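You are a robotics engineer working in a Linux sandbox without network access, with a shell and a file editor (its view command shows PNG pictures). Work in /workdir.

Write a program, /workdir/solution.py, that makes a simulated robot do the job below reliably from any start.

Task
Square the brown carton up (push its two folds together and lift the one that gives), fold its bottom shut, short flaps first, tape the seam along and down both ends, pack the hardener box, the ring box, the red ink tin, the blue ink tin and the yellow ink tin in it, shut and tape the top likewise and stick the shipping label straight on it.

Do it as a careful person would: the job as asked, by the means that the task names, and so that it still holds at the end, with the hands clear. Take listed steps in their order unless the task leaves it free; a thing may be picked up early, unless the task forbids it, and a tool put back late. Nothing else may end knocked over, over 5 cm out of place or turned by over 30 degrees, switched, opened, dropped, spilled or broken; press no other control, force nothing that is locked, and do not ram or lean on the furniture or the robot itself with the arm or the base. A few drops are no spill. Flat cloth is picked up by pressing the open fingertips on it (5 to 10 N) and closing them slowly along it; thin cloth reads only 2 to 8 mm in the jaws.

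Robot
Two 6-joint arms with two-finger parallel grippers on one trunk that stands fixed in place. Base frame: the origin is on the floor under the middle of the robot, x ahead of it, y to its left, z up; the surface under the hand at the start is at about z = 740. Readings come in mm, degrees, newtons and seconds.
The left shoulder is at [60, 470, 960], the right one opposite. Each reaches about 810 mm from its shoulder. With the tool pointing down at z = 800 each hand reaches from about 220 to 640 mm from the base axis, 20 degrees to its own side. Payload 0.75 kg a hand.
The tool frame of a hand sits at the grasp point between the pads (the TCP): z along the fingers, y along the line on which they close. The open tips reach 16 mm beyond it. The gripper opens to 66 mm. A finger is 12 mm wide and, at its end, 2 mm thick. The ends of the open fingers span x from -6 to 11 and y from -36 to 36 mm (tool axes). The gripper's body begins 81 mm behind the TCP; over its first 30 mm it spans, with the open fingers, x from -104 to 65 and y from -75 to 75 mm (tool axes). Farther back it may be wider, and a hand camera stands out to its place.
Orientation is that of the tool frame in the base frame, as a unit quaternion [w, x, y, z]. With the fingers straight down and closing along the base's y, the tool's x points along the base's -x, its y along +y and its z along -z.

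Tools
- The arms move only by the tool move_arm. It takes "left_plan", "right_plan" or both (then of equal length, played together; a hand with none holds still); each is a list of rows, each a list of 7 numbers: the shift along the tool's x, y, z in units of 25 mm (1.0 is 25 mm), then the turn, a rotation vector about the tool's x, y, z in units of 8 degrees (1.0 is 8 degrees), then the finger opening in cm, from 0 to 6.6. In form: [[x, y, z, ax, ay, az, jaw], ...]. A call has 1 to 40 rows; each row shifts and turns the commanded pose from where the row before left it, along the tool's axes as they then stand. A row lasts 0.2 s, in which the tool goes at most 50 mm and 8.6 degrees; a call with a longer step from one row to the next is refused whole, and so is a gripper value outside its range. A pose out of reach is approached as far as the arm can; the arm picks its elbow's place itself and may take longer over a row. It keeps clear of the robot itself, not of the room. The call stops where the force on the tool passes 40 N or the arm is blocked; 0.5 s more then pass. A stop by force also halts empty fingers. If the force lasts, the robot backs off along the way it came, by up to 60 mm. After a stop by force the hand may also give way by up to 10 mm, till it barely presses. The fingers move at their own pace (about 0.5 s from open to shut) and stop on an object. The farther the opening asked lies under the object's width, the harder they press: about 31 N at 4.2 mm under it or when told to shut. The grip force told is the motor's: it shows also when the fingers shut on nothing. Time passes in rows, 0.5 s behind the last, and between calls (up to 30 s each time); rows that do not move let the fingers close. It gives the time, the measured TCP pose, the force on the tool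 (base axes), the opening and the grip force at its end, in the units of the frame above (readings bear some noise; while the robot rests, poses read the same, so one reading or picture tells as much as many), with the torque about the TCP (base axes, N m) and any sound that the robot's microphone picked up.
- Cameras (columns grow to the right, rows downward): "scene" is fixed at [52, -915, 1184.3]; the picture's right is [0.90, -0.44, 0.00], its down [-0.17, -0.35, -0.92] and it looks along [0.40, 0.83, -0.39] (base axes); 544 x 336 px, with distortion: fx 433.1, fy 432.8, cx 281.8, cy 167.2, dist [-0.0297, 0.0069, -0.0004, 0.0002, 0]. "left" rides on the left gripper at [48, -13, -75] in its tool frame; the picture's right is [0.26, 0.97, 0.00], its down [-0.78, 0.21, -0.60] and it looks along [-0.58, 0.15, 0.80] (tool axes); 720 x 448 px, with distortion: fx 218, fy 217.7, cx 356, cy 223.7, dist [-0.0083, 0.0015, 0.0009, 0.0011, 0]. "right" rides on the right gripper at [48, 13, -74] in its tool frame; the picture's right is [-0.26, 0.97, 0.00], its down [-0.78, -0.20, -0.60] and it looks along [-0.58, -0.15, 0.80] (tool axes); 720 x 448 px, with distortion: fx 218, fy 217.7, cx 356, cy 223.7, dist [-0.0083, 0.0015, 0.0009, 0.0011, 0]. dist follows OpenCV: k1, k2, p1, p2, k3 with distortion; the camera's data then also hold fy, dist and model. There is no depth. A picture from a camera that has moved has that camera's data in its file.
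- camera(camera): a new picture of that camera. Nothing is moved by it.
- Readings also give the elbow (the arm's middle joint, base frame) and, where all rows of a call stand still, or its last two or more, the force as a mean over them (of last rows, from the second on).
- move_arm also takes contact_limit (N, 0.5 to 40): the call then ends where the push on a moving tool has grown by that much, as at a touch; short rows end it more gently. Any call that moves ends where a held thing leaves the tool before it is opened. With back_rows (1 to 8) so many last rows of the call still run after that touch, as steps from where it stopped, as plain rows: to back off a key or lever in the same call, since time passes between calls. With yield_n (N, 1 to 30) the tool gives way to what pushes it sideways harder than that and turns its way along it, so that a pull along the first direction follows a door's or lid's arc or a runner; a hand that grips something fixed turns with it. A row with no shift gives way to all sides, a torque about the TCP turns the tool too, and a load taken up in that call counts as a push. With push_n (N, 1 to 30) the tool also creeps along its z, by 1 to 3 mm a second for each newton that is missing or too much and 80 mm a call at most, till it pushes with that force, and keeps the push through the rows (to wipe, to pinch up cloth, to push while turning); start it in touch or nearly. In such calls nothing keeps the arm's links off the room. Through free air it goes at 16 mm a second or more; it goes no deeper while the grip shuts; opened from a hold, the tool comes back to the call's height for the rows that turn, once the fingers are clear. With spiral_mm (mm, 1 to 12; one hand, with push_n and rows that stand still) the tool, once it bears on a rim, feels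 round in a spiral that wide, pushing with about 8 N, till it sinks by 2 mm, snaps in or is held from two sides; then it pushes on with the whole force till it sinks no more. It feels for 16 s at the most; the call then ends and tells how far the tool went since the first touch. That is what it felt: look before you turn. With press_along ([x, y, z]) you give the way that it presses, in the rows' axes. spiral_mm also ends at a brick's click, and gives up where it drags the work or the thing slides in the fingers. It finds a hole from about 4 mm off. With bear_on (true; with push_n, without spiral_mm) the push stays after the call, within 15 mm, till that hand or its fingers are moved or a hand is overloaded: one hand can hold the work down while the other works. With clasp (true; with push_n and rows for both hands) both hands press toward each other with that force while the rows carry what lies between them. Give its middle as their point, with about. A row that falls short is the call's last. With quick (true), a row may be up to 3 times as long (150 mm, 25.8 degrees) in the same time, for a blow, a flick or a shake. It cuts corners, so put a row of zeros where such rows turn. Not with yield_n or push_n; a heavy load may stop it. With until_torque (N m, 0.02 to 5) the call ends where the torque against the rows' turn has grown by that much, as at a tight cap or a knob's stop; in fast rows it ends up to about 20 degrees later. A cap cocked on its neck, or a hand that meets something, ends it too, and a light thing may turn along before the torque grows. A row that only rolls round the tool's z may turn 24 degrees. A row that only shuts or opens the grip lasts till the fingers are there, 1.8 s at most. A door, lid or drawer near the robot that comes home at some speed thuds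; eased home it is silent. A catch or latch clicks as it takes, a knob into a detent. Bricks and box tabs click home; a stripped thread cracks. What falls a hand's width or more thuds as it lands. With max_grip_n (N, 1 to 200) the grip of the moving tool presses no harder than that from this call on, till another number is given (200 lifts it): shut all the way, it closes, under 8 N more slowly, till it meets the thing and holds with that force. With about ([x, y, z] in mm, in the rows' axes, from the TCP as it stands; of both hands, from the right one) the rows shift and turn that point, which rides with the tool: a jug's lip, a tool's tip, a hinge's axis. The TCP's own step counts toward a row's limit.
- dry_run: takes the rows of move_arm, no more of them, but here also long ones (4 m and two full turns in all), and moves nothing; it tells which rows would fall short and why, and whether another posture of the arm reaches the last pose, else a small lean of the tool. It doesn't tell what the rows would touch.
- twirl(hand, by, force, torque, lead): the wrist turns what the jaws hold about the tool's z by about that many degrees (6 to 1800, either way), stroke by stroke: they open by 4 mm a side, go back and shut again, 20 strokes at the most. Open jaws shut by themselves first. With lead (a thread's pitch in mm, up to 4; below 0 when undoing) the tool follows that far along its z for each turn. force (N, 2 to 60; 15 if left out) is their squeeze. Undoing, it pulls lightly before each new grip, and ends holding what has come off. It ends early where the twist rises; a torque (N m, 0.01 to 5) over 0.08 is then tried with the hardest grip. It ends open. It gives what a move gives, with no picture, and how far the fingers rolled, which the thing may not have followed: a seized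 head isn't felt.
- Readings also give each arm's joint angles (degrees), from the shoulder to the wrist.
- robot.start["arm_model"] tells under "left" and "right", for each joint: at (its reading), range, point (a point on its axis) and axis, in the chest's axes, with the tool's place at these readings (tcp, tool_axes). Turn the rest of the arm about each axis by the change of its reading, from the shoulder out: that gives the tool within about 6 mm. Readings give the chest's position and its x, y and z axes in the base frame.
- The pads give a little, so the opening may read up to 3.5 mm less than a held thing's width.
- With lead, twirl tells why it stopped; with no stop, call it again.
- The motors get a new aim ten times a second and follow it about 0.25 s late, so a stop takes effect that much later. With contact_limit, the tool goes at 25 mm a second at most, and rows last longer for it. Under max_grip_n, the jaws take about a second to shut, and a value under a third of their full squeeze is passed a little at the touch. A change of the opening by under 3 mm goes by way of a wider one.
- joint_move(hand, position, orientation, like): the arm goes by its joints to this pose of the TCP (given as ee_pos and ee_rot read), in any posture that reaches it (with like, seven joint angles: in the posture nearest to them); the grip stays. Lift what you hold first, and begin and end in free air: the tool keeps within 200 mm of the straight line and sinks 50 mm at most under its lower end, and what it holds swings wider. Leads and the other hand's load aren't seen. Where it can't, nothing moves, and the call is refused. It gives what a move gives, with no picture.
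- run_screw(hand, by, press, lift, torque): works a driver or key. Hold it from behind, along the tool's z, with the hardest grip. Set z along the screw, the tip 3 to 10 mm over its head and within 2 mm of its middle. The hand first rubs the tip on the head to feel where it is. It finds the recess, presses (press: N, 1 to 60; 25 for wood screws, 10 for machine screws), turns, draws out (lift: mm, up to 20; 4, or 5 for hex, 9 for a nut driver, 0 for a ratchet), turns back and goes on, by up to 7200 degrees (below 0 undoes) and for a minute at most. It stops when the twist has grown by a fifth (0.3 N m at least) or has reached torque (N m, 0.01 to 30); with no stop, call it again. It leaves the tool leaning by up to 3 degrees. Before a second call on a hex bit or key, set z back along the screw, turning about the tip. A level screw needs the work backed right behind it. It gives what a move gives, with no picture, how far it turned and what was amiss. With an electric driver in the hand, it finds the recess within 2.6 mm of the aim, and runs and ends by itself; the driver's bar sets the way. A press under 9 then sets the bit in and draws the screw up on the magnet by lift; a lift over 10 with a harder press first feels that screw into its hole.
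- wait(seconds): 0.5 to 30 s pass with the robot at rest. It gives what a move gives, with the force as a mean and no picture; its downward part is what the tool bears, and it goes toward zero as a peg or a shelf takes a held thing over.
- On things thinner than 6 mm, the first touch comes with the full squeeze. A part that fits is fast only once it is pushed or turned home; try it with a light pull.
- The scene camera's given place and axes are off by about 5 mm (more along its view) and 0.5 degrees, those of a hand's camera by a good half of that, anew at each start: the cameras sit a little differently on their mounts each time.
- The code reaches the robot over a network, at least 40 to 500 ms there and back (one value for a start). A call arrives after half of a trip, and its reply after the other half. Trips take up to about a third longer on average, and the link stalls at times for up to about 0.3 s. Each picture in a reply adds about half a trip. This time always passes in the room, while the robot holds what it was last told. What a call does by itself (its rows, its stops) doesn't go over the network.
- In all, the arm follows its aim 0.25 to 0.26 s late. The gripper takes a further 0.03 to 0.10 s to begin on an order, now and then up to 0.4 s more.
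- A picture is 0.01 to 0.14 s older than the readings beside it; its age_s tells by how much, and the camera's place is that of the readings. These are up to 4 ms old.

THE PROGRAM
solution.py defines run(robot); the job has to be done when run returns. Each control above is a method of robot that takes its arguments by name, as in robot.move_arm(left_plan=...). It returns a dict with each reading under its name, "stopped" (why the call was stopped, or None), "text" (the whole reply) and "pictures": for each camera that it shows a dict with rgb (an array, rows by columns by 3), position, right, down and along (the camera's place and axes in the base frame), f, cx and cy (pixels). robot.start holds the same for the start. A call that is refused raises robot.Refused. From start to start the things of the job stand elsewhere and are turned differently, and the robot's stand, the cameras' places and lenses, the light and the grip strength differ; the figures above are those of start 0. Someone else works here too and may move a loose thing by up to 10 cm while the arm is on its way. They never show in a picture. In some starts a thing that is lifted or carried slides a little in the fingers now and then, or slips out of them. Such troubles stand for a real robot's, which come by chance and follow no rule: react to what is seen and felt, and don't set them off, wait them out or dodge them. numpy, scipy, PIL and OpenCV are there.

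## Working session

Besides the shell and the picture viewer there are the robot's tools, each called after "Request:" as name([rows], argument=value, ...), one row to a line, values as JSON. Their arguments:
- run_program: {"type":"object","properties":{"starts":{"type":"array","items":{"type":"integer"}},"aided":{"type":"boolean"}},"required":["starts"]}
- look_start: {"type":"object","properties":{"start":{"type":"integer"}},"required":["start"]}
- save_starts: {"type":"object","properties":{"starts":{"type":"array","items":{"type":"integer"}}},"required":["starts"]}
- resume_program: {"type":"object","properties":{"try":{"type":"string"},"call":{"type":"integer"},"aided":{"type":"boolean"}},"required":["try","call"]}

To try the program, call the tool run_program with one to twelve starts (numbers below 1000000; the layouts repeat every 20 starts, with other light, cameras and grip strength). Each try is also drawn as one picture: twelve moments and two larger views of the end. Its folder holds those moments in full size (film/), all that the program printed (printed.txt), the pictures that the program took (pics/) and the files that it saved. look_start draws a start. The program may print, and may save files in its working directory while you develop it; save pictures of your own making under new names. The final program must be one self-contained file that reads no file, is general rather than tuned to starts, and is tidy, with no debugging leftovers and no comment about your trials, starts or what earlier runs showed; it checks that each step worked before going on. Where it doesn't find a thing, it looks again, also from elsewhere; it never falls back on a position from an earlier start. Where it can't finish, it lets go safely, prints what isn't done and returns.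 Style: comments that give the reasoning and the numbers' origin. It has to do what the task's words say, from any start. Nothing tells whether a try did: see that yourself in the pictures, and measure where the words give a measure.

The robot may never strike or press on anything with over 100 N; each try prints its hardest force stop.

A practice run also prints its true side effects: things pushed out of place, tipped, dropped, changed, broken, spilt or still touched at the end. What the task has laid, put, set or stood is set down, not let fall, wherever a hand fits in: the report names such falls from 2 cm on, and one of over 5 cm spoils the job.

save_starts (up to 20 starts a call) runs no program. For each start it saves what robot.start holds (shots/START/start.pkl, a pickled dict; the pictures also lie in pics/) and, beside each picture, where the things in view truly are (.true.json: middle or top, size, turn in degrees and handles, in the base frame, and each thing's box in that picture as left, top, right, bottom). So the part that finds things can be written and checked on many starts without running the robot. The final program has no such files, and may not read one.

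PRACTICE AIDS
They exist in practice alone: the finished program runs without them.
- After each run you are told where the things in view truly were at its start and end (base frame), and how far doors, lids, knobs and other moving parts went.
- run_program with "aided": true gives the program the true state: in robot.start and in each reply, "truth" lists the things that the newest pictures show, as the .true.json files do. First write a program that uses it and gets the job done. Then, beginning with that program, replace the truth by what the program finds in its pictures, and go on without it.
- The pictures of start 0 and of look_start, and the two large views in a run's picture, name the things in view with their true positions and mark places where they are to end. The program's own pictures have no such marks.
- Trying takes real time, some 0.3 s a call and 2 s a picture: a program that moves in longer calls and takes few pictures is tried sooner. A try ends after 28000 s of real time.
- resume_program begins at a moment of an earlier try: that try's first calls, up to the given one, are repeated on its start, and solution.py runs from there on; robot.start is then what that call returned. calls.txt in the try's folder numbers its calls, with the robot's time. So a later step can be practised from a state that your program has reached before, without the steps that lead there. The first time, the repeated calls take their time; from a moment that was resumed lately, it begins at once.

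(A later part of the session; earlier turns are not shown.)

```bash
cd /workdir && sed -n 1561,2060p solution.py
```

```text
PAD = vec(2, 0, 8)      # the point between the fingers that is brought to an item's middle
RELEASE = 8             # how much wider than an item the jaws open to let it go
ASIDE = 200             # left of this y an item is out of the carton's way


def item_grasp(item, lean, spin):
    """The tool in an item's frame: across its width, near its top, leaning along its length."""
    return touching((item.size[2] - 9) * Z, attitude(lean, spin, spin), PAD)


def lean_of(grasp):
    return atan2(-grasp.R[2, 0], -grasp.R[2, 2])


def item_balls(item, grasp):
    length, width, height = item.size
    r = min(width, height) / 2
    middles = [(x, y, height / 2) for x in np.linspace(r - length / 2, length / 2 - r, 4)
               for y in (r - width / 2, width / 2 - r)]
    return np.column_stack([grasp.inv() @ middles, np.full(len(middles), r + 1)])


def holds(arm, item):
    return abs(arm.width - item.size[1] + 1.5) < 5


def grasps(bench, item, leans):
    """Ways to take an item off the table: room, the tool in the item's frame, joint angles above."""
    arm, blocks, options = bench.rig.left, bench.blocks(item), []
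    for lean, spin in product(leans, range(0, 360, 30 if item in bench.tins else 180)):
        grasp = item_grasp(item, lean, spin)
        room, q = ease(arm, [(item.pose @ grasp).moved(h * Z) for h in (80, 40, 0)], blocks)
        options.append((min(room, 15) - abs(wrap(lean, 90)) / 20 - np.abs(q - arm.q).max() / 100, grasp, q))
    return options


def best_grasp(bench, item, leans):
    """A tin that lies on its side is taken aslant from its lid's end, so that it can be stood up.
    Failing that it is taken from above, to be laid in the open."""
    if upright(item.pose):
        return roomiest(grasps(bench, item, leans))
    aslant = roomiest(grasps(bench, item, (40, 48, -40, -48)))
    return aslant if aslant[0] > 0 else roomiest(grasps(bench, item, (70, 90, 110, -70, -90, -110)))


def slide_out(bench, item):
    """Draw an item that the jaws can't get round into the open, with the fingertips on its top."""
    rig, arm, blocks, options = bench.rig, bench.rig.left, bench.blocks(item), []
    top = item.blocks[0][0].p + item.size[2] / 2 * Z
    for azimuth, spin in product(range(0, 360, 30), range(0, 360, 90)):
        start = touching(top + 10 * heading(azimuth), attitude(25, azimuth, azimuth + spin))
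        shift = 45 * heading(azimuth)
        room, q = ease(arm, [start.ahead(-80), start, start.moved(shift)], blocks, 0)
        gap = gap_of_blocks([(pose.moved(shift), half) for pose, half in item.blocks], blocks)
        options.append((min(room, gap / 2), start, shift, q))
    start, shift, q = best(options, f"slide the {item.name} out")
    arm.jaw = 0
    travel(rig, bench.blocks(), left=q)
    rig.move(left=[start.ahead(-5), Press(start, -4 * Z), Press(start.moved(1.2 * shift), -4 * Z),
                   start.moved(shift).ahead(-60)], step=8)
    item.pose, arm.jaw = item.pose.moved(shift), OPEN


def pick(bench, item, leans):
    """Lift an item off the table. Its frame is turned, as its symmetry allows, so that the jaws
    close along its y."""
    rig, arm = bench.rig, bench.rig.left
    for _ in range(7):
        room, grasp, q = best_grasp(bench, item, leans)
        if room < -1:
            slide_out(bench, item)
            continue
        arm.jaw = OPEN
        travel(rig, bench.blocks(), left=q)
        if not bench.stayed(item, [rig.look("left")]):
            continue
        rig.move(left=(item.pose @ grasp).moved(32 * Z), step=20)
        rig.settle(arm)
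        pose, agreement = item.fitted([rig.look("left")], item.pose, bench.blocks(item), reaches=(15, 9, 5, 3))
        if agreement > 0.25 and np.linalg.norm(pose.p - item.pose.p) < 10:
            item.pose = pose
            rig.move(left=item.pose @ grasp, step=10)
            # A hand that stays high stands on the item; pushing on from there would tip it over.
            if arm.pose.p[2] < arm.goal.p[2] + 8:
                rig.settle(arm)
        if np.linalg.norm(arm.pose.p - (item.pose @ grasp).p) < 6:
            rig.grip(arm, 0, max_grip_n=20)
        if holds(arm, item):
            # The jaws centre the item between them; the other two ways it stays where it stood.
            grasp = grasp @ Pose(((item.pose @ grasp).inv() @ arm.pose).p * (1, 0, 1))
            rig.move(left=arm.goal.moved(65 * Z), step=15)
            if holds(arm, item):
                arm.held, spin = item_balls(item, grasp), Pose(R=rot_z(grasp.yaw))
                item.pose, bench.in_hand, bench.item_grasp = item.pose @ spin, item, spin.inv() @ grasp
                return
        rig.grip(arm, OPEN)
        arm.bias = np.zeros(6)
        rig.move(left=q)
    raise Trouble(f"the {item.name} could not be picked up")


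def sight_held(bench, view):
    """Take the grasp as the hand's camera shows it: the item may have slid or swung between the pads."""
    arm, item, grasp = bench.rig.left, bench.in_hand, bench.item_grasp

    def seen(numbers):
        return (Pose(numbers[:3] + PAD, rot_y(numbers[3])) @ Pose(-PAD) @ grasp.inv()).inv()

    def parts(numbers):
        paint, solids = item.looks[0]
        return [([view], paint, [view.tool @ seen(numbers).inv() @ solid for solid in solids])]

    numbers, agreement = fit(parts, np.zeros(4), [6, 1, 5, 5], reaches=(12, 8, 5, 3, 2))
    grasp = seen(numbers) if agreement > 0.4 else grasp
    item.pose, arm.held, bench.item_grasp = view.tool @ grasp.inv(), item_balls(item, grasp), grasp


def set_down(bench, pose, sideways=np.zeros(3)):
    """Lower the held item straight down, bring it over a pose or a little to its side, set it down
    and go back the same way. False, with the item still in hand, if something is in the way."""
    rig, arm, item, down = bench.rig, bench.rig.left, bench.in_hand, pose @ bench.item_grasp
    over = down.moved(sideways + 50 * Z)
    way_back = [over, arm.goal.moved((over.p - arm.goal.p) * Z), arm.goal]

    def gets_down(way, step):       # in free air the force reads under 2.5 N
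        return not (rig.move(left=way, step=step) or arm.force[2] > 5 and arm.pose.p[2] > arm.goal.p[2] + 4)

    free = gets_down(way_back[1::-1], 15)
    if free:
        rig.settle(arm, within=1.2)
    if not (free and gets_down([down.moved(sideways + 8 * Z), down.moved(7 * Z)], 7)):
        rig.move(left=way_back[not free:], step=15)
        return False
    rig.move(left=Press(down, -Z), step=4)
    item.pose, arm.held, bench.in_hand = pose, None, None
    rig.grip(arm, item.size[1] + RELEASE)
    rig.move(left=arm.pose.moved(30 * Z), step=8)
    rig.move(left=way_back, step=25)
    return True


def fell_in(bench, item):
    """Whether a good part of a dropped item shows inside the open carton. It then stays there."""
    arm, carton = bench.rig.left, bench.carton
    if isinstance(carton, Thing) or np.linalg.norm(item.pose.p - carton.pose.p) > 300:
        return False
    x, y, _ = middle = carton.pose.p
    for swerve in (0, 110, -110):
        with suppress(Trouble):
            view = bench.view_from(arm, middle, homeward(arm, middle) + swerve, 15, 350)
            plan = Plan([view], item.looks[0][0], TABLE + 40, (x - 140, x + 140), (y - 140, y + 140), carton.rim)
            spots = carton.pose.inv() @ plan.points[plan.image > 0.3]
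            spots = spots[(np.abs(spots[:, :2]) < (HALF_LENGTH, HALF_WIDTH)).all(1)]
            if len(spots) * Plan.CELL ** 2 > item.size[:2].prod() / 8:
                item.pose = Pose((*np.median(spots[:, :2], axis=0), FLOOR), rot_z(90))
                bench.packed.append(item)
                return True
    return False


def lost(bench):
    """After a carry: whether the item has slipped out. If so, it is looked for."""
    arm, item = bench.rig.left, bench.in_hand
    if holds(arm, item):
        return False
    item.pose, arm.held, bench.in_hand = on_table(*arm.pose.p[:2], 0), None, None
    bench.rig.grip(arm, OPEN)
    bench.rig.move(left=arm.pose.moved(30 * Z))
    if not fell_in(bench, item):
        bench.find(item)
    return True


def resting(bench, x, y):
    """How the held item is best set down at a place. For a tin that lay on its side, the hand
    that stands it up, now or next time, is to lean toward its shoulder."""
    pose, lean, home = bench.in_hand.pose, lean_of(bench.item_grasp), homeward(bench.rig.left, vec(x, y, 0))
    if upright(pose):
        return on_table(x, y, pose.yaw)
    if abs(lean) < 60:
        return on_table(x, y, home + 180 * (lean < 0))
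    return on_table(x, y, home - atan2(*pose.R[1::-1, 2]), 25.5) @ Pose(R=pose.R)


def free_spot(bench):
    """A place out of the way, in easy reach, with room for the fingers all round the held item.
    Gives the item's pose there and the joint angles above it."""
    arm, item, grasp, blocks, spots, options = bench.rig.left, bench.in_hand, bench.item_grasp, bench.blocks(), [], []
    for x, y, turn in product(range(220, 600, 15), range(ASIDE + 20, 500, 15), (0, 50, -50)):
        pose = resting(bench, x, y).turned(rot_z(turn))
        reach = np.linalg.norm((pose.p - SHOULDER["left"])[:2])
        balls = item_balls(item, pose.inv())
        if 270 < reach < 520 and min(bench.inset(ball[:3]) - ball[3] for ball in balls) > 30:
            gap = gap_to_blocks(balls, blocks)
            spots.append((min(gap, 45) - np.linalg.norm(pose.p - item.pose.p) / 50 - abs(turn) / 60, pose))
    for worth, pose in sorted(spots, key=lambda spot: -spot[0])[:100]:
        room, q = ease(arm, [(pose @ grasp).moved(h * Z) for h in (65, 30, 0)], blocks, near=arm.q)
        options.append((min(room, 15) + worth / 3 - np.abs(q - arm.q).max() / 100, pose, q))
    return best(options, f"put the {item.name} aside", 5)


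def put_aside(bench):
    rig, item = bench.rig, bench.in_hand
    for _ in range(3):
        spot, q = free_spot(bench)
        travel(rig, bench.blocks(), left=q)
        if lost(bench):
            return
        sight_held(bench, rig.look("left"))
        if set_down(bench, spot):
            return
        for other in bench.items:
            if other not in (item, *bench.packed):
                bench.find(other)
    raise Trouble(f"the {item.name} could not be set down")


def clear_space(bench):
    """Put the items that stand where the carton is to be worked on farther to the left."""
    for _ in range(2 * len(bench.items)):
        near = [item for item in bench.items if item.pose.p[1] < ASIDE]
        if not near:
            return
        leans = (0, 15, -15, 30, -30)
        item = max(near, key=lambda item: best_grasp(bench, item, leans)[0])
        pick(bench, item, leans)
        put_aside(bench)
    raise Trouble("the items could not be put aside")


# ----------------------------------------------------------------------------------------------
# Squaring the carton up. Places are given in the flat carton's frame.
# ----------------------------------------------------------------------------------------------

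# The way up: the end walls' angle, the push along the diagonal between the folds and the push
# down the right wall (N), and the leans of the left and of the right hand. The diagonal's lever
# grows with the angle, so its push falls off. The push down the wall, well over the joints'
# friction, keeps the fingertips in the crease. The left hand leans away from the rising wall.
RISE = np.array([(2, 24, 0, 19, 18), (7, 23, 0, 19, 18), (13, 17, 0, 20, 18), (20, 10, 3, 22, 18),
                 (30, 7, 5, 24, 18), (38, 5.4, 6, 26, 17.5), (45, 4, 7, 28, 17), (60, 3, 9, 32, 15),
                 (72, 2.5, 10, 36, 13), (80, 2, 10, 40, 10), (88, 1.5, 10, 48, 8)])
# The four creases spring back by 45 degrees, so they are bent that far past square.
FOLDED, OVERBENT = 2.0, 135.0


def at_left_fold(flat, lean):
    """The toe stands on the table. At a lean of 19 degrees the heel is then as high as the crease."""
    return flat @ touching(vec(-110, 0, (TOE - HEEL)[0] * sin(lean)), attitude(lean, 180, 180), HEEL)


def at_right_fold(flat, angle):
    """The heel on the crease. In the flat carton the push has a lever of only 3.2 mm, and each
    millimetre that a fingertip is off its crease takes half a millimetre from that."""
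    lean = np.interp(angle, RISE[:, 0], RISE[:, 4])
    return flat @ touching(vec(110 + 160 * cos(angle), 0, BOARD + 160 * sin(angle)), attitude(lean, 0, 0), HEEL)


def squaring_room(bench, flat):
    rig, blocks = bench.rig, bench.blocks(bench.carton)
    parts = [part for angle in (FOLDED, 100, 118, OVERBENT) for part in lying(*flat.p[:2], flat.yaw, angle).blocks]
    room = min(gap_of_blocks(parts, [STAND_BLOCK, *blocks]),
               bench.inset(flat.p) - 70, bench.inset(flat @ (160 * X)) - 70)
    if room < 0:
        return room
    return min(room, ease(rig.left, [at_left_fold(flat, lean) for lean in RISE[[0, -1], 3]], blocks)[0],
               ease(rig.right, [at_right_fold(flat, angle) for angle in (FOLDED, 80, OVERBENT)], blocks)[0])


def squaring_place(bench, now):
    """Where both hands have room for the whole move, best square to the robot and close by."""
    options, places = [], product(range(300, 430, 10), range(-220, -50, 20), (-100, -90, -85, -80))
    for flat in [now, *(on_table(*place) for place in places)]:
        way = np.hypot(np.linalg.norm(flat.p - now.p), flat.yaw - now.yaw)
        options.append((min(squaring_room(bench, flat), 22) - way / 25 + 4 * (flat is now), flat))
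    return best(options, "square the carton up", -5)[0]


def drag_flat(bench, start, target, angle):
    """Slide the flat carton along with a hand on each half: fingertips grip better than the table.
    If it stands partly open, they press it flat again."""
    rig, blocks, height = bench.rig, bench.blocks(bench.carton), 160 * sin(angle - FOLDED)
    grips, above = {}, {}
    for arm, x, z in ((rig.left, -80, 8), (rig.right, 200, 12)):
        options = []
        for y, lean, spin in product((0, -40, 40), (5, 20, 33), (0, 180)):
            azimuth = homeward(arm, start @ vec(x, y, z)) - start.yaw
            grip = touching(vec(x, y, z), attitude(lean, azimuth, azimuth + spin))
            room, q = ease(arm, [(start @ grip).moved((70 + height) * Z), start @ grip, target @ grip], blocks)
            options.append((min(room, 25) - lean / 10 - abs(y) / 20 - spin / 100, grip, q))
        grips[arm.side], above[arm.side] = best(options, "slide the carton along", -5)
    travel(rig, bench.blocks(), **above)
    if not bench.carton_stayed():
        return
    rig.move(step=12, **{side: [(start @ grip).moved(5 * Z), Press(start @ grip, -5 * Z)]
                         for side, grip in grips.items()})
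    rig.work(limit=4, within=13, **{side: [Press(start.toward(target, part) @ grip, -5 * Z) for part in (0.3, 0.65, 1)]
                                    for side, grip in grips.items()})
    rig.move(step=12, **{arm.side: [arm.pose, arm.pose.moved((60 + height) * Z)] for arm in rig.arms.values()})
    if isinstance(bench.carton, Thing):
        bench.carton.pose = target
    else:
        sight_lying(bench, target, angle)


def rising(flat, angle, diagonal, downward, lean):
    """Both hands' goals for a line of RISE."""
    push = -diagonal * unit((220 + 160 * cos(angle), 0, 160 * sin(angle))) - downward * vec(cos(angle), 0, sin(angle))
    return (Press(at_left_fold(flat, lean), flat.R @ vec(-push[0], 0, -2 - diagonal / 7)),
            Press(at_right_fold(flat, angle), flat.R @ push))


def touch_crease(rig, crease, along):
    """The right heel comes up to its crease. The joints stick alike each time that they go the same
    way, so if it is off, it goes that way again, lower or higher. Gives how much too high it is.
    Too high is the worse, since it may then slip over the fold."""
    arm = rig.right
    for _ in range(5):
        rig.move(right=[crease.moved(15 * along), Press(crease, -2 * along)], step=4)
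        miss = (arm.pose @ HEEL - crease @ HEEL)[2]
        if -1.1 < miss < 0.6:
            break
        arm.bias += arm.joints_for(crease.moved(-0.7 * (miss + 0.2) * Z), arm.q) - arm.goal_q
    return miss


def raise_walls(rig, flat, angle, harder, higher):
    """From above the two folds: push them together, lift the right one and take it over.
    Gives how far above its crease the right heel was read to be."""
    along, left, right = flat.R[:, 0], rig.left, rig.right

    def follow(goals, step):
        """Gives how far apart the folds are then."""
        if goals and rig.move(*map(list, zip(*goals)), step=step):
            raise Trouble("the carton jams as it is opened")
        return np.linalg.norm(right.pose @ HEEL - left.pose @ HEEL)

    flat = flat.moved(higher * Z - 6 * along)       # the right hand shoves the carton against the left one
    stop, beside = Press(at_left_fold(flat, 19), -2 * Z), at_right_fold(flat, angle).moved(13 * along)
    rig.move(stop.moved(15 * Z), beside.moved(15 * Z), step=15)
    rig.settle(left, right)
    rig.move(stop, beside, step=5)
    bias = right.bias.copy()
    height = higher + touch_crease(rig, at_right_fold(flat, angle), along)
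    goals = [rising(flat, max(there, angle), diagonal + harder * (there < 10), downward, lean)
             for there, diagonal, downward, lean, _ in RISE[RISE[:, 0] > angle - 4]]
    apart, right.bias = follow(goals[:2], 3), bias
    closer = apart - follow(goals[2:6], 6)
    # By 38 degrees the folds come 19 mm closer. If not, the carton has risen whole, like a board.
    if closer < 8:
        follow([rising(flat, max(there, angle), 10, 0, 19) for there in (30, 20, 10, 0)], 6)
        rig.move([stop, stop.moved(60 * Z - 20 * along)], [beside, beside.moved(60 * Z)], step=8)
        return height
    follow(goals[6:], 6)
    # Pressed down with 10 N, the carton stays put without the left hand.
    stop, more = left.goal, -np.clip(10 - right.force[2], 0, 6) * Z
    rig.move(right=Press(right.goal, right.push + more))
    rig.move(left=stop.moved(6 * Z - 15 * along), step=4)
    rig.move(left=stop.moved(130 * Z - 170 * along))
    rig.move(right=[Press(at_right_fold(flat, over), more - push * Z) for over, push in ((100, 10), (115, 7))], step=6)
    rig.move(right=Press(at_right_fold(flat, OVERBENT), more - 4 * Z), step=3)
    rig.stay(right, 20)                     # held there, the creases set a little more
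    rig.move(right=[at_right_fold(flat, back).moved(up * Z) for back, up in ((120, 0), (105, 0), (95, 1), (88, 50))],
             step=8)
    return height


def as_it_lies(carton):
    """The frame under its front wall, and the angle of its end walls, which is seen to 2 degrees."""
    if isinstance(carton, Thing):
        return carton.pose, FOLDED
    angle = carton.shear + 90
    return on_table(*carton.wall(3).p[:2], carton.pose.yaw), angle if angle > FOLDED + 2.5 else FOLDED


def sight_lying(bench, flat, angle):
    bench.sight_carton(lambda numbers: lying(*numbers[:3], np.clip(numbers[3], FOLDED, 110)),
                       [[*flat.p[:2], flat.yaw, there] for there in (angle, 25)], [20, 25, 6, 25])


def square_up(bench):
    rig, harder, higher = bench.rig, 0, 0
    if isinstance(bench.carton, Carton):
        sight_lying(bench, *as_it_lies(bench.carton))
    for _ in range(12):
        flat, angle = as_it_lies(bench.carton)
        if angle > 74:                      # the short flaps, folded in between the walls, do the rest
            return
        place = squaring_place(bench, flat)
        if place is not flat:
            drag_flat(bench, flat, place, angle)
            flat, angle = as_it_lies(bench.carton)
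            if squaring_room(bench, flat) < 0:
                continue
        rig.left.jaw = rig.right.jaw = OPEN
        travel(rig, bench.blocks(), left=at_left_fold(flat, 22 + angle / 3).ahead(-90),
               right=at_right_fold(flat, angle).ahead(-80))
        if bench.carton_stayed():
            flat = as_it_lies(bench.carton)[0]
            bench.carton = lying(*flat.p[:2], flat.yaw, angle)
            height = raise_walls(rig, flat, angle, harder, higher)
            sight_lying(bench, flat, 85)
            # The heights read are good to a millimetre, so a further try errs the other way.
            harder, higher = min(harder + 3, 6), 1 if height < -0.2 else -1
    raise Trouble("the carton does not stay square")


# ----------------------------------------------------------------------------------------------
# Turning the carton: it is too wide for the jaws, so both hands clasp it by opposite walls.
# ----------------------------------------------------------------------------------------------

CLASP = 8.0     # N; the empty carton weighs about 1
LIFT = 22.0     # the arms hang up to 10 mm low when stretched
# Of four fingertips only two might bear, and the carton would swing about them. Three all bear.
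CLASP_JAWS = {"left": 0.0, "right": OPEN}


def on_wall(carton, k, roll, lean):
    """The fingertips on the middle of a wall. They hold up to a lean of 35 degrees."""
    corner = HEEL if lean > 0 else TOE
    tool = touching((PAD - corner)[0] * Z, axes(-X * cos(lean) - Z * sin(lean), -Z), corner)
    return carton.wall(k) @ Pose(R=rot_x(roll)) @ tool


def tilt_of(carton, axis):
    """Its place, and by how much it is turned from upright about one of its own level axes."""
    yaw = wrap(atan2(*(carton.pose.R @ axis)[1::-1]) - atan2(*axis[1::-1]))
    return vec(*carton.pose.p[:2], yaw), rotvec(rot_z(-yaw) @ carton.pose.R) @ axis


def swept(stages):
    """The carton's parts at each stage, and at two places between one and the next."""
    poses = [a.pose.toward(b.pose, third / 3) for a, b in zip(stages, stages[1:]) for third in range(3)]
    parts = stages[0].but(pose=Pose()).blocks
    return [(pose @ part, half) for pose in [*poses, stages[-1].pose] for part, half in parts]


def turning(bench, carton, start, tilt, axis, place):
    """The carton at even stages of a turn about one of its axes that ends upright at a place.
    On the way it swerves from the robot's stand. Where an edge would swing down close by another
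    thing, and might come to rest on it, the turn is made higher up."""
    stages, options = [], []
    for part in np.linspace(0, 1, max(round(abs(tilt) / 15), 4) + 1):
        stage = carton.at(*(start + part * (place - start)), rot(axis, (1 - part) * tilt), LIFT)
        while 0 < part < 1 and gap_of_blocks(stage.blocks, [STAND_BLOCK]) < 20:
            stage.pose = stage.pose.moved(4 * X)
        stages.append(stage)
    for higher in (0, 20, 40):
        raised = [stage.but(pose=stage.pose.moved(higher * Z)) for stage in stages]
        gap = gap_of_blocks(swept(raised[1:]), bench.blocks(bench.carton))
        options.append((min(gap, 35) - higher / 5, raised))
    return roomiest(options)[1]


def descent(stages):
    """The way from the last stage down to the table; the first one is as high above it."""
    return stages[-1].at(*stages[-1].place).pose.p - stages[-1].pose.p


def clasp_options(bench, arm, k, stages, rolls, leans):
    """Room, roll, first and last lean, and joint angles for one hand to take a wall through stages."""
    blocks, options = bench.blocks(bench.carton), []
    stages, down = stages[::len(stages) // 6 + 1], descent(stages)
    for roll, (first, last) in product(rolls, leans):
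        poses = [on_wall(stage, k, roll, lean) for stage, lean in zip(stages, np.linspace(first, last, len(stages)))]
        before, after = (poses[i].moved(25 * stages[i].wall(k).R[:, 0] + down) for i in (0, -1))
        room, q = ease(arm, [before, *poses, after], blocks, CLASP_JAWS[arm.side])
        options.append((min(room, 20) - abs(roll) / 30 - (abs(first) + abs(last)) / 20, roll, first, last, q))
    return options


def turn_plan(bench, stages, walls, rolls, leans):
    """The room for a turn, the stages, and each hand's wall and way to clasp it."""
    parts = swept([*stages[1:], stages[-1].at(*stages[-1].place)])
    gap = min(gap_of_blocks(parts, [STAND_BLOCK]), gap_of_blocks(parts, bench.blocks(bench.carton)) / 2)
    if gap < 0:
        return gap - 50, stages, None
    clasps = {side: (k, *roomiest(clasp_options(bench, bench.rig.arms[side], k, stages, rolls, leans)))
              for side, k in walls.items()}
    return min(gap, *(clasp[1] for clasp in clasps.values())), stages, clasps


def sight_turned(bench, axis):
    """If the carton has slipped in the clasp, it lies tipped about the same axis."""
    carton = bench.carton

    def tipped(numbers):
        return carton.but(shear=numbers[4]).at(*numbers[:3], rot(axis, numbers[3]))

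    try:
        bench.sight_standing()
    except Trouble:
        tilts = (90, 60) if axis is X else (90, -90, 180)
        bench.sight_carton(tipped, [[*carton.place, tilt, 0] for tilt in tilts], [30, 30, 8, 6, 5])


def turn_over(bench, axis, stages, clasps):
    """Gives whether the carton then stands upright."""
    rig, ways, outward, start = bench.rig, {}, {}, {}
    for side, (k, _, roll, first, last, q) in clasps.items():
```

```bash
cd /workdir && sed -n 2061,2580p solution.py
```

```text
        way = [Press(on_wall(stage, k, roll, lean), -CLASP * stage.wall(k).R[:, 0])
               for stage, lean in zip(stages, np.linspace(first, last, len(stages)))]
        ways[side] = [Press(way[0].moved(descent(stages)), way[0].force), *way,
                      Press(way[-1].moved(descent(stages)), way[-1].force)]
        outward[side] = stages[-1].wall(k).R[:, 0]
        start[side] = q - rig.arms[side].error(q)
        rig.grip(rig.arms[side], CLASP_JAWS[side])
    travel(rig, bench.blocks(), **start)
    if not bench.carton_stayed():
        return False
    rig.move(step=10, **{side: way[0].moved(-1.5 * way[0].force) for side, way in ways.items()})
    rig.settle(rig.left, rig.right)
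    rig.move(step=5, **{side: [way[0].moved(0), way[0]] for side, way in ways.items()})
    rig.move(step=15, turn=4, **{side: way[1:-1] for side, way in ways.items()})
    rig.move(step=4, **{side: [way[-1], way[-1].moved(0), way[-1].moved(25 * outward[side])]
                        for side, way in ways.items()})
    bench.carton = stages[-1].at(*stages[-1].place)
    sight_turned(bench, axis)
    return abs(tilt_of(bench.carton, axis)[1]) < 1


def move_carton(bench, place):
    """Carry the standing carton to a place."""
    for _ in range(3):
        stages = turning(bench, bench.carton, bench.carton.place, 0, Y, place)
        plans = [turn_plan(bench, stages, walls, range(-60, 61, 15), [(20, 20), (33, 33)])
                 for walls in (FLANK_OF, END_OF)]
        if turn_over(bench, Y, *best(plans, "move the carton", -7)):
            return


def stand_on_end(bench):
    """Roll the squared carton on to its top flaps, so that its bottom is up."""
    carton, options = bench.carton.but(shear=0.0), []
    next_place = taping_place(bench, carton)
    for place in product((320, 350, 380, 405), (-95, -75, -50), (-72, -62)):
        standing = carton.at(*place)
        room = min(footing(bench, standing), pinch_plan(bench, [standing, carton.at(*next_place)])[0])
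        options.append((room - np.linalg.norm(place - vec(350, -70, -66)) / 15, place))
    for _ in range(4):
        plans = []
        for room, place in sorted(options, reverse=True)[:8]:
            plan = turn_plan(bench, turning(bench, carton, *tilt_of(bench.carton, X), X, place), END_OF,
                             range(-75, 76, 15), [(lean, lean) for lean in (18, 25, 31)])
            plans.append((min(room, plan[0]) + room / 10, *plan[1:]))
        if turn_over(bench, X, *best(plans, "stand the carton on end", -7)):
            return
    raise Trouble("the carton could not be stood on end")


# ----------------------------------------------------------------------------------------------
# Folding the flaps of the end that is up
# ----------------------------------------------------------------------------------------------

PINCH_DEPTH = 32.0


def footing(bench, carton):
    """How far a standing carton is from all else; a corner may jut 50 mm over the table's edge."""
    feet = [carton.pose @ vec(x * HALF_LENGTH, y * HALF_WIDTH, 0) for x in (-1, 1) for y in (-1, 1)]
    return min(gap_of_blocks(carton.blocks, [STAND_BLOCK, *bench.blocks(bench.carton)]),
               min(map(bench.inset, feet)) + 50)


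def sliding(bench, carton, place):
    """The standing carton at stages of its way to a place, on which it keeps 15 mm from all else."""
    first, *between, last = np.linspace(carton.place, place, 7)
    return [carton.at(*first),
            *(max((carton.at(*(there + aside * X)) for aside in (0, -8, 8, -16, 16, -24, -32)),
                  key=lambda stage: min(footing(bench, stage), 15)) for there in between),
            carton.at(*last)]


def astride(carton, k, lean, x, z):
    """The jaws across an end wall, their middle x outside its crease and their tips z above it.
    The hand leans along the wall, which lifts its camera over the long flaps."""
    azimuth = 90 * np.sign(lean)
    return carton.wall(k) @ touching(vec(x, 0, SHORT_HINGE + z) - 8 * heading(azimuth),
                                     attitude(abs(lean), azimuth, azimuth))


def pinch_plan(bench, stages):
    """The room to pinch both end walls and take the carton through stages, and for each hand
    its lean and its joint angles at the start."""
    blocks, plan = bench.blocks(bench.carton), {}
    for side, k in END_OF.items():
        options = []
        for lean in (14, 22, 30, -14, -22, -30):
            poses = [astride(stages[0], k, lean, 62, 55), astride(stages[0], k, lean, -20, 20),
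                     *(astride(stage, k, lean, -20, -PINCH_DEPTH) for stage in stages),
                     astride(stages[-1], k, lean, -20, 35)]
            room, q = ease(bench.rig.arms[side], poses, blocks)
            options.append((min(room, 22) - abs(lean) / 8, lean, q))
        plan[side] = roomiest(options)
    return min(choice[0] for choice in plan.values()), {side: choice[1:] for side, choice in plan.items()}


def fold_short_flaps(bench, place):
    """A flap keeps only about 55 % of a bend. So each is folded in with the inner finger and then
    pinched against its wall, to 165 degrees, after which it rests shut. While they have hold of
    the walls, the hands slide the carton to a place. Gives whether both pinches were felt."""
    rig, carton = bench.rig, bench.carton.but(shear=bench.carton.shear / 2)
    stages = sliding(bench, carton.but(shear=0.0), place)
    plan, = best([pinch_plan(bench, stages)], "fold the short flaps", -6)

    def go(spots, push=0.0, **options):
        rig.move(**{side: [Press(astride(stage, END_OF[side], lean, x, z), -push * Z) for stage, x, z in spots]
                    for side, (lean, _) in plan.items()}, **options)

    rig.left.jaw = rig.right.jaw = OPEN
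    travel(rig, bench.blocks(), **{side: q - rig.arms[side].error(q) for side, (_, q) in plan.items()})
    if not bench.carton_stayed():
        return False
    go([(carton, 55, 55)])
    rig.settle(rig.left, rig.right)
    arc = [(carton, 35 - 55 * sin(a - 4), 55 * cos(a - 4)) for a in range(0, 91, 15)]
    go([*arc, (stages[0], -24, -PINCH_DEPTH)], step=9)
    for opening in (45, 28, 14, 14):        # wall and flap form a wedge that would squeeze the hands up
        rig.left.jaw = rig.right.jaw = opening
        go([(stages[0], 3 - opening / 2, -PINCH_DEPTH)], 2.0, step=4, max_grip_n=15)
    pinched = all(8 < arm.width < 28 for arm in rig.arms.values())
    go([(stage, -3, 2 - PINCH_DEPTH) for stage in stages[1:]], 2.0, step=8, turn=3)
    rig.left.jaw = rig.right.jaw = OPEN
    go([(stages[-1], -20, 4 - PINCH_DEPTH), (stages[-1], -20, 35)], step=7, max_grip_n=200)
    bench.carton = stages[-1].but(upper=[90, 90, *carton.upper[2:]])
    bench.sight_standing((15, 15, 5, 5))
    return pinched


def on_long_flap(carton, k, angle, way, R):
    """The shut fingertips on a long flap, to bend it in (way 1) or out (-1), which takes 0.27 N m."""
    flap, radius = carton.flap(k, angle), 66 - abs(angle) / 9
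    push = way * 270 / radius * (way * (angle - carton.upper[k]) > 5)
    return Press(touching(flap @ vec(4 * way, 0, radius), R), -push * flap.R[:, 0])


def long_flap_plan(bench, carton, angle):
    """The room to bend both long flaps to an angle, and for each hand its attitude and first joint angles."""
    blocks, plan, others, way = bench.blocks(bench.carton), {}, None, np.sign(angle)
    for side, k in FLANK_OF.items():
        arm, outward, options = bench.rig.arms[side], carton.wall(k).yaw, []
        for lean, swerve, spin in product((35, 50) if way > 0 else (12, 24), (0, -30, 30, -55, 55), (180, 135, 225, 0)):
            R = attitude(lean, outward + swerve, outward + swerve + spin)
            poses = [on_long_flap(carton, k, there, way, R) for there in (carton.upper[k] - 24 * way, angle / 2, angle)]
            room, q = ease(arm, poses, blocks, 0, others=others)
            room = min(room, gap_to_blocks(arm_balls(side, q, 0), carton.blocks) + 8)
            options.append((min(room, 18) - abs(swerve) / 30 - abs(spin - 180) / 90, R, q, poses[-1 if way > 0 else 0]))
        *plan[side], inmost = roomiest(options)
        others = arm_balls(side, inverse(side, inmost, plan[side][2]), 0)
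    return min(choice[0] for choice in plan.values()), {side: choice[1:] for side, choice in plan.items()}


def bend_long_flaps(bench, angle):
    """Both at once, so that the two pushes cancel. They spring back nearly halfway."""
    rig, carton, way = bench.rig, bench.carton, np.sign(angle)
    plan, = best([long_flap_plan(bench, carton, angle)], "bend the long flaps", -6)

    def goals(angles):
        return {side: [on_long_flap(carton, FLANK_OF[side], there, way, R)
                       for there in angles(carton.upper[FLANK_OF[side]])]
                for side, (R, _) in plan.items()}

    for arm in rig.arms.values():
        rig.grip(arm, 0)
    travel(rig, bench.blocks(), **{side: q - rig.arms[side].error(q) for side, (_, q) in plan.items()})
    if not bench.carton_stayed():
        return
    rig.settle(rig.left, rig.right)
    rig.work(**goals(lambda now: np.linspace(now - 2 * way, angle, abs(angle) // 11 + 1)))
    rig.move(step=10, **{side: [back.moved(0), off.moved(20 * Z)]
                         for side, (back, off) in goals(lambda now: (angle - 29 * way, angle - 64 * way)).items()})
    bench.carton = carton.but(upper=[*carton.upper[:2], *[0.66 * angle - 10 * way] * 2])
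    bench.sight_standing((1, 1, 15, 15))


# ----------------------------------------------------------------------------------------------
# Handling the tape gun, with the right hand
# ----------------------------------------------------------------------------------------------

ROLLER, ROLLER_RADIUS = vec(0, 0, 31), 12.0
GUN_WEIGHT = vec(-120, 45, 29)              # where its 4 N act
TAIL = vec(-240, 34, 29)                    # held here, it swings freely between the fingers
# The tool in the gun's frame, taken as flat as the table allows. Lifted, the gun then swings in
# the jaws by up to 20 degrees, at which its handle bears on the hand.
GUN_TAKEN = Pose((-203, 33.5, 22), axes(X * sin(38) - Z * cos(38), X))
GUN_SWUNG = [GUN_TAKEN.turned(rot_y(-swing), GUN_TAKEN @ (12 * Z)) for swing in (2, 11, 20)]
# Should it slide toward the fingertips, it swings farther.
GUN_SLID = [GUN_TAKEN.turned(rot_y(-swing), GUN_TAKEN @ (12 * Z)).moved(25 * Z) for swing in (5, 25)]
GUN_BALLS = np.array([(0, 0, 15, 14), (0, 0, 43, 14), (-35, 15, 19, 25), (-105.5, 59, 29, 60)]
                     + [(x, 34, 29, 20) for x in (-185, -215, -245, -278)], float)


def gun_balls(grip):
    return np.column_stack([grip.inv() @ GUN_BALLS[:, :3], GUN_BALLS[:, 3]])


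def holds_gun(arm):
    return 15 < arm.width < 38      # its handle measures 22 by 34


def sight_gun(bench, cameras=(), guesses=None):
    """Find where the gun sits in the jaws and, with other cameras, where the loaded hand is."""
    rig, arm, options = bench.rig, bench.rig.right, []
    if not holds_gun(arm):
        raise Slipped(bench.gun)
    own, others = rig.look("right"), [rig.look(camera) for camera in cameras]
    own.free[:] = 1
    for guess in guesses or [bench.gun_grip]:
        def in_hand(numbers):
            return Pose(numbers[:3], from_rotvec(numbers[3:6])) @ guess.inv()

        def parts(numbers):
            read = own.tool @ in_hand(numbers)
            true = read.moved(numbers[6:])
            return [([own], "red", [read @ HUB, read @ HANDLE_FRONT]), (others[:1], "red", [true @ HUB, true @ HANDLE]),
                    (others[1:], "red", [true @ HANDLE]), (others[1:], "tape", [true @ ROLL])]

        numbers, agreement = fit(parts, np.r_[np.zeros(6), bench.gun_shift], [8, 2, 8, 3, 6, 3, 5, 5, 5],
                                 bench.carton.but(upper=[90] * 4).blocks, reaches=(14, 9, 5, 3))
        options.append((agreement, in_hand(numbers).inv(), numbers[6:]))
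    agreement, grip, shift = roomiest(options)
    if agreement < 0.5 and not guesses:
        return sight_gun(bench, cameras, GUN_SWUNG + GUN_SLID)
    bench.gun_grip, bench.gun_shift, arm.held = grip, shift, gun_balls(grip)
    arm.touch_point, arm.load_point = grip.inv() @ ROLLER, grip.inv() @ GUN_WEIGHT


def gun_grasp(bench, pose):
    """The room to take the gun where it lies, and the tool there: steeper near the robot's stand.
    It must lie on its plate with its head pointing away from the robot."""
    arm, options, above = bench.rig.right, [], (pose @ GUN_TAKEN).moved(90 * Z)
    for steeper in range(0, 40, 6):
        grasp = pose @ GUN_TAKEN.turned(rot_y(steeper), GUN_TAKEN @ (6 * Z))
        room = ease(arm, [above, above.toward(grasp, 0.5), grasp],
                    bench.blocks(bench.gun), 50, near=inverse("right", above))[0]
        options.append((min(room, 12) - steeper / 10, grasp))
    room, grasp = roomiest(options)
    lies_well = pose.R[2, 2] > 0.99 and pose.p[2] < TABLE + 10 and cos(pose.yaw - homeward(arm, grasp.p)) < -0.25
    return room if lies_well else -np.inf, grasp


def on_tail(gun, lean, hold):
    """The jaws on the handle's tail, closing along a line that is turned by `hold` round it from the
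    gun's y. The tool comes from above and leans away from the head."""
    across = gun.R @ rot_x(hold) @ Y
    down = unit(across[2] * across - Z)
    along = rot(across, lean * np.sign(np.cross(across, down) @ gun.R[:, 0])) @ down
    return touching(gun @ TAIL, axes(along, np.cross(across, along)), PAD)


def laying_gun(gun, hold):
    """The tool as the hanging gun is swung head first toward its place and goes down round its roller.
    Held by the handle's edges it lands on its roll's rim, and is then rolled over till it tips,
    which takes its head 22 degrees to the right."""
    on_edge = hold % 180
    gun = gun.turned(rot_z(on_edge / 4), gun @ TAIL)
    way = [on_tail(gun, lean, hold - on_edge).moved(ahead * gun.R[:, 0] + up * Z) for lean, ahead, up in
           ((0, 130, 290), (25, 160, 280), (50, 190, 270), (50, 190, 230),
            (45, 120, 200), (35, 60, 150), (22, 20, 85), (12, 2, 15))]
    return way + [on_tail(gun, 10, hold - part * on_edge).moved(on_edge / 15 * Z) for part in (0.85, 0.7, 0.55, 0.4)]


def laying_plan(bench, hold):
    """The room to lay the hanging gun down where it can be taken, that place and the first joint angles."""
    blocks, options = bench.blocks(bench.gun), []
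    for place in product((300, 350, 400), (-600, -520, -440, -360), range(-45, 46, 15)):
        pose = on_table(*place) @ Pose(TAIL * (-1, -1, 0))
        way = laying_gun(pose, hold)
        room, q = ease(bench.rig.right, [*way, way[-1].ahead(-80)], blocks, 30)
        if room > 0:
            swept = block(pose, (-292, 70), (-30, 115 + hold % 180), (0, 60))
            room = min(room, gap_of_blocks([swept], blocks), gun_grasp(bench, pose)[0] + 8)
        options.append((room - abs(place[2]) / 30, pose, q))
    return roomiest(options)


def lay_gun_down(bench):
    rig, arm = bench.rig, bench.rig.right
    pose, q = best([laying_plan(bench, bench.gun_hangs)], "lay the tape gun down", -3)
    travel(rig, bench.blocks(bench.gun), right=q - arm.error(q))
    way = laying_gun(pose, bench.gun_hangs)
    rig.move(right=way[:-4], step=10)
    bench.gun.pose, bench.gun_hangs, arm.load, arm.held = pose, 0, 0.0, None
    rig.move(right=way[-4:], step=6, turn=3)
    rig.grip(arm, OPEN)
    rig.move(right=way[-1].ahead(-80), step=12)
    bench.find(bench.gun)


def nudge_gun(bench):
    """With shut fingers, draw a gun that cannot be gripped where it lies toward the free middle of
    the hand's reach: by pressing on its roll, else by pushing the side of its handle."""
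    rig, arm, gun, options = bench.rig, bench.rig.right, bench.gun, []
    wheel, across = gun.pose @ ROLL.mean(0), heading(gun.pose.yaw + 90)
    inward = unit((vec(430, -440, 0) - wheel) * (1, 1, 0))
    across *= np.sign(across @ inward)
    top = vec(*wheel[:2], (gun.pose @ ROLL)[:, 2].max() + 2)
    for start, shift, push in (top, 90 * inward, 12), (gun.pose @ TAIL - 30 * across, 110 * across, 0):
        for lean, swerve, spin in product((-10, 10, 30) if push else (10, 30, 50), (0, -40, 40), range(0, 360, 45)):
            R = attitude(lean, homeward(arm, start) + swerve, spin)
            first, last = touching(start, R), touching(start + shift, R)
            way = [first.moved(60 * Z), first.moved(8 * Z), Press(first, -push * Z),
                   Press(last, -push * Z), last.moved(60 * Z)]
            room, q = ease(arm, way, bench.blocks(gun), 0, touched=gun.blocks)
            options.append((min(room, 8 + push - lean / 20 - abs(swerve) / 40), way, q))
    way, q = best(options, "get at the tape gun", -2)
    rig.grip(arm, 0, max_grip_n=15)
    travel(rig, bench.blocks(), right=q - arm.error(q))
    if bench.stayed(gun, [rig.look("right"), rig.look("scene")], within=20):
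        rig.move(right=way, step=6)
        bench.find(gun)


def hang_plan(bench):
    """The room to lift the gun by its tail, the tool's lean and hold, the lift and the first joint angles."""
    gun, options = bench.gun, []
    home = (SHOULDER["right"] - gun.pose @ TAIL) * (1, 1, 0)
    lift = (TABLE + 320 - (gun.pose @ TAIL)[2]) * Z + (np.linalg.norm(home) - 350) / 1.5 * unit(home)
    for hold in (90, 180, 270, 360):
        if abs((gun.pose.R @ rot_x(hold))[2, 1]) < 0.75:
            laying_room = laying_plan(bench, hold)[0]
            for lean, askew in product(range(-20, 41, 10), (0, -12, 12)):
                grasp = on_tail(gun.pose, lean, hold + askew)
                way = [grasp.ahead(-90), *(grasp.moved(part * lift) for part in (0, 0.3, 0.65, 1))]
                room, q = ease(bench.rig.right, way, bench.blocks(gun), touched=gun.blocks)
                options.append((min(room, laying_room, 15 - abs(lean) / 10 - abs(askew) / 4),
                                lean, hold, askew, lift, q))
    return roomiest(options)


def hang_gun(bench):
    """Lift a gun that cannot be taken as it lies by its tail, so that it hangs head down."""
    rig, arm, gun, plan = bench.rig, bench.rig.right, bench.gun, hang_plan(bench)
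    if plan[0] < 2:
        return nudge_gun(bench)
    lean, hold, askew, lift, q = best([plan], "pick the tape gun up")
    arm.jaw = OPEN
    travel(rig, bench.blocks(), right=q - arm.error(q))
    if not bench.stayed(gun, [rig.look("right"), rig.look("scene")], within=20):
        return
    grasp = on_tail(gun.pose, lean, hold + askew)
    if close_on_gun(rig, [grasp.ahead(-35), grasp], 16):       # at half the grip it hangs within 20 degrees of plumb
        bench.gun_hangs, arm.load, arm.load_point = hold, 4.0, PAD
        rig.move(right=grasp.moved(lift), step=10)
        arm.held = np.array([(0, 0, 140, 70), (0, 0, 220, 40)], float)
        if not holds_gun(arm):
            raise Slipped(gun)


def close_on_gun(rig, approach, force):
    """Go in and grip. If the hand does not get there or finds no handle, it goes back, open."""
    arm, start = rig.right, rig.right.goal
    rig.settle(arm, within=5, tries=3)
    for goal in approach:
        if rig.move(right=goal, step=10) or np.linalg.norm(arm.pose.p - goal.p) > 14:
            break
        rig.settle(arm)
    if np.linalg.norm(arm.pose.p - approach[-1].p) < 7:
        rig.grip(arm, 0, max_grip_n=force)
    if not holds_gun(arm):
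        rig.grip(arm, OPEN)
        arm.bias = np.zeros(6)
        rig.move(right=start)
    return holds_gun(arm)


def grasp_gun(bench):
    rig, arm, gun = bench.rig, bench.rig.right, bench.gun
    arm.jaw = 50
    travel(rig, bench.blocks(), right=(gun.pose @ GUN_TAKEN).moved(90 * Z))
    if not bench.stayed(gun, [rig.look("right"), rig.look("scene")]):
        return
    if not bench.gun_fallen and np.linalg.norm(gun.pose @ GUN_WEIGHT - bench.gun_home @ GUN_WEIGHT) > 35:
        bench.gun_home = gun.pose           # someone has put it there
    grasp, flat = gun_grasp(bench, gun.pose)[1], gun.pose @ GUN_TAKEN
    if close_on_gun(rig, [grasp.moved(35 * Z), grasp], 200):
        bench.gun_grip, arm.load, arm.load_point = GUN_SWUNG[1], 4.0, GUN_TAKEN.inv() @ GUN_WEIGHT
        rig.move(right=flat.moved(80 * Z), step=10, turn=3)
        rig.move(right=flat.moved(120 * Z))
        sight_gun(bench, guesses=GUN_SWUNG + GUN_SLID)


def gun_slid(bench):
    """How far the jaws are from where they should hold the handle, in the gun's frame."""
    return bench.gun_grip @ (12 * Z) - GUN_TAKEN @ (12 * Z)


def take_gun(bench):
    """From however it lies. If it has slid in the jaws by a third of its handle's height, it is taken anew."""
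    for _ in range(16):
        if bench.gun_hangs:
            lay_gun_down(bench)
        elif not bench.rig.right.load:
            (grasp_gun if gun_grasp(bench, bench.gun.pose)[0] > 0 else hang_gun)(bench)
        elif gun_slid(bench)[2] > 10:
            put_gun_back(bench)
        else:
            return
    raise Trouble("the tape gun could not be picked up")


def put_gun_back(bench):
    """Its head meets the table first, and it swings back in the jaws as the hand goes on down."""
    rig, arm, gun = bench.rig, bench.rig.right, bench.gun
    gun.pose = bench.gun_home
    travel(rig, bench.blocks(gun), right=(gun.pose @ GUN_TAKEN).moved((115 + 2 * max(gun_slid(bench)[2], 0)) * Z))
    rig.settle(arm)
    sight_gun(bench)
    grasp, flat = (pose.moved(gun.pose.R @ gun_slid(bench))
                   for pose in (gun_grasp(bench, gun.pose)[1], gun.pose @ GUN_TAKEN))
    rig.move(right=flat.moved(60 * Z), step=8)
    if not holds_gun(arm):
        raise Slipped(gun)
    arm.load, arm.held, arm.touch_point = 0.0, None, TIP * Z
    rig.move(right=[grasp.moved(10 * Z), Press(grasp, -3 * Z)], step=8, turn=3)
    arm.bias = np.zeros(6)
    rig.move(right=arm.pose.moved(Z))       # a hand that still pressed would drop on the table as it opens
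    rig.grip(arm, 50)
    rig.move(right=[arm.pose.moved(35 * Z), flat.moved(90 * Z)], step=15)
    bench.gun_fallen = not bench.stayed(gun, [rig.look("right"), rig.look("scene")], within=25)


def find_fallen_gun(bench):
    rig, arm = bench.rig, bench.rig.right
    bench.gun.pose = on_table(*(arm.pose @ arm.load_point)[:2], 0) @ Pose(GUN_WEIGHT * (-1, -1, 0))
    arm.load, arm.held, arm.touch_point, bench.gun_hangs, bench.gun_fallen = 0.0, None, TIP * Z, 0, True
    rig.grip(arm, OPEN)
    bench.find(bench.gun)
    for neighbour in (bench.leaflet, bench.feeder):
        if gap_of_blocks(bench.gun.blocks, neighbour.blocks) < 5:
            bench.find(neighbour)


# ----------------------------------------------------------------------------------------------
# Taping. The right hand runs the gun up the +x end wall, along the seam and down the other end.
# ----------------------------------------------------------------------------------------------

FIRST_TAIL, LAST_TAIL = 54.0, 64.0          # how far under the top the roller starts and ends
# The handle's elevation at the first end, on top and at the other end, where the blade would meet
# the wall from 46 degrees on.
STEEP, UPRIGHT, TRAILING = 87.0, 78.0, 34.0
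PRIED = 1.1     # degrees that the gun turns in the jaws for each newton that it pushes on a wall
SIDE_X, TOP_Z = HALF_LENGTH + ROLLER_RADIUS, HALF_HEIGHT + ROLLER_RADIUS


def gun_at(carton, x, z, elevation):
    """The gun with its roller's middle over the seam, its handle raised on the leading side."""
    return carton.pose @ touching(vec(x, 0, z), axes(-Y, X * cos(elevation) - Z * sin(elevation)), ROLLER)


def hand_at(carton, grip, x, z, elevation, push=0):
    push = push + np.zeros(3)
    return Press(gun_at(carton, x, z, elevation) @ grip.turned(rot_z(PRIED * push[0])), carton.pose.R @ push)


def across_seam(carton, height):
    """The open fingers, one on each long flap, near the end that is taped last."""
    return carton.pose @ touching(vec(-70, 0, HALF_HEIGHT + height), attitude(33, 180, 180), TOE)


def beside_seam(carton, height):
    return carton.pose @ touching(vec(-20, 60, HALF_HEIGHT + height), attitude(33, 90, 270), HEEL)


def taping_room(bench, carton, grip):
    rig, blocks, low = bench.rig, bench.blocks(bench.carton, bench.gun), HALF_HEIGHT - LAST_TAIL
    stroke = [(SIDE_X + 35, low, STEEP), (SIDE_X, HALF_HEIGHT - 12, STEEP - 4, -6 * X),
              (SIDE_X + 5, TOP_Z + 15, STEEP - 4), (0, TOP_Z, UPRIGHT), (-100, TOP_Z, 70),
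              (-SIDE_X - 8, TOP_Z, TRAILING), (-SIDE_X, low, TRAILING, 6 * X), (-SIDE_X - 25, low, 80)]
    room, q = ease(rig.right, [hand_at(carton, grip, *spot) for spot in stroke], blocks, 22, gun_balls(grip))
    holding = [across_seam(carton, 70), across_seam(carton, 0), beside_seam(carton, 30)]
    return min(room, ease(rig.left, holding, blocks)[0]), q


def taping_place(bench, carton):
    """Once it stands on its bottom, the carton is also to be labelled there."""
    options = []
    for place in product(range(325, 410, 15), range(-120, -55, 15), (-22, -28, -34, -40)):
        carton = carton.at(*place)
        room = min(footing(bench, carton), pinch_plan(bench, [carton])[0] + 5,
                   *(taping_room(bench, carton, grip)[0] for grip in GUN_SWUNG[::2]))
        options.append((room - np.linalg.norm(place - vec(365, -85, -26)) / 15, vec(*place)))
    if carton.on_its_bottom:
        options = [(min(room, label_plan(bench, carton.but(upper=[90] * 4).at(*place))[0]) + room / 20, place)
                   for room, place in options if room > -5]
    return best(options, "tape the carton", -5)[0]


def hold_down(rig, pose, heights):
    """The left hand comes down on pose(height), harder and harder."""
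    rig.work(left=[Press(pose(height), -push * Z) for height, push in heights])


def roll(bench, *spots, step=6):
    """Take the roller through spots: x, z, elevation and push, in the carton's frame. Gives what
    was heard on the way."""
    rig, carton = bench.rig, bench.carton.but(pose=bench.carton.pose.moved(-bench.gun_shift))
    rig.heard = ""
    stopped = rig.move(right=[hand_at(carton, bench.gun_grip, *spot) for spot in spots],
                       step=step, turn=min(step / 2, 3))
    if not holds_gun(rig.right):
        raise Slipped(bench.gun)
    if stopped:
        raise Trouble(f"the tape gun was stopped ({stopped})")
    return rig.heard


def tape_aside(view, points, across):
    """How far the middle of the 48 mm wide tape lies to the side of some points; 0 if it is not seen."""
    aside = np.arange(-55, 56.0)
    tape = sample(view.paint("tape"), view.project(points + aside[:, None, None] * across)).mean(1)
    width = aside[tape > max(tape.max() / 2, 0.08)]
    return across * (width.mean() if 38 < len(width) < 58 else 0)


def sight_roller(bench):
    """The roller must keep within 15 mm of the seam's line. Beyond the last edge, the left camera
    has both close by: the tape that lies on the seam, and the tape on the roller."""
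    rig, carton, across = bench.rig, bench.carton, bench.carton.pose.R[:, 1]
    view, gun = rig.look("left"), (rig.right.pose @ bench.gun_grip.inv()).moved(bench.gun_shift)
```

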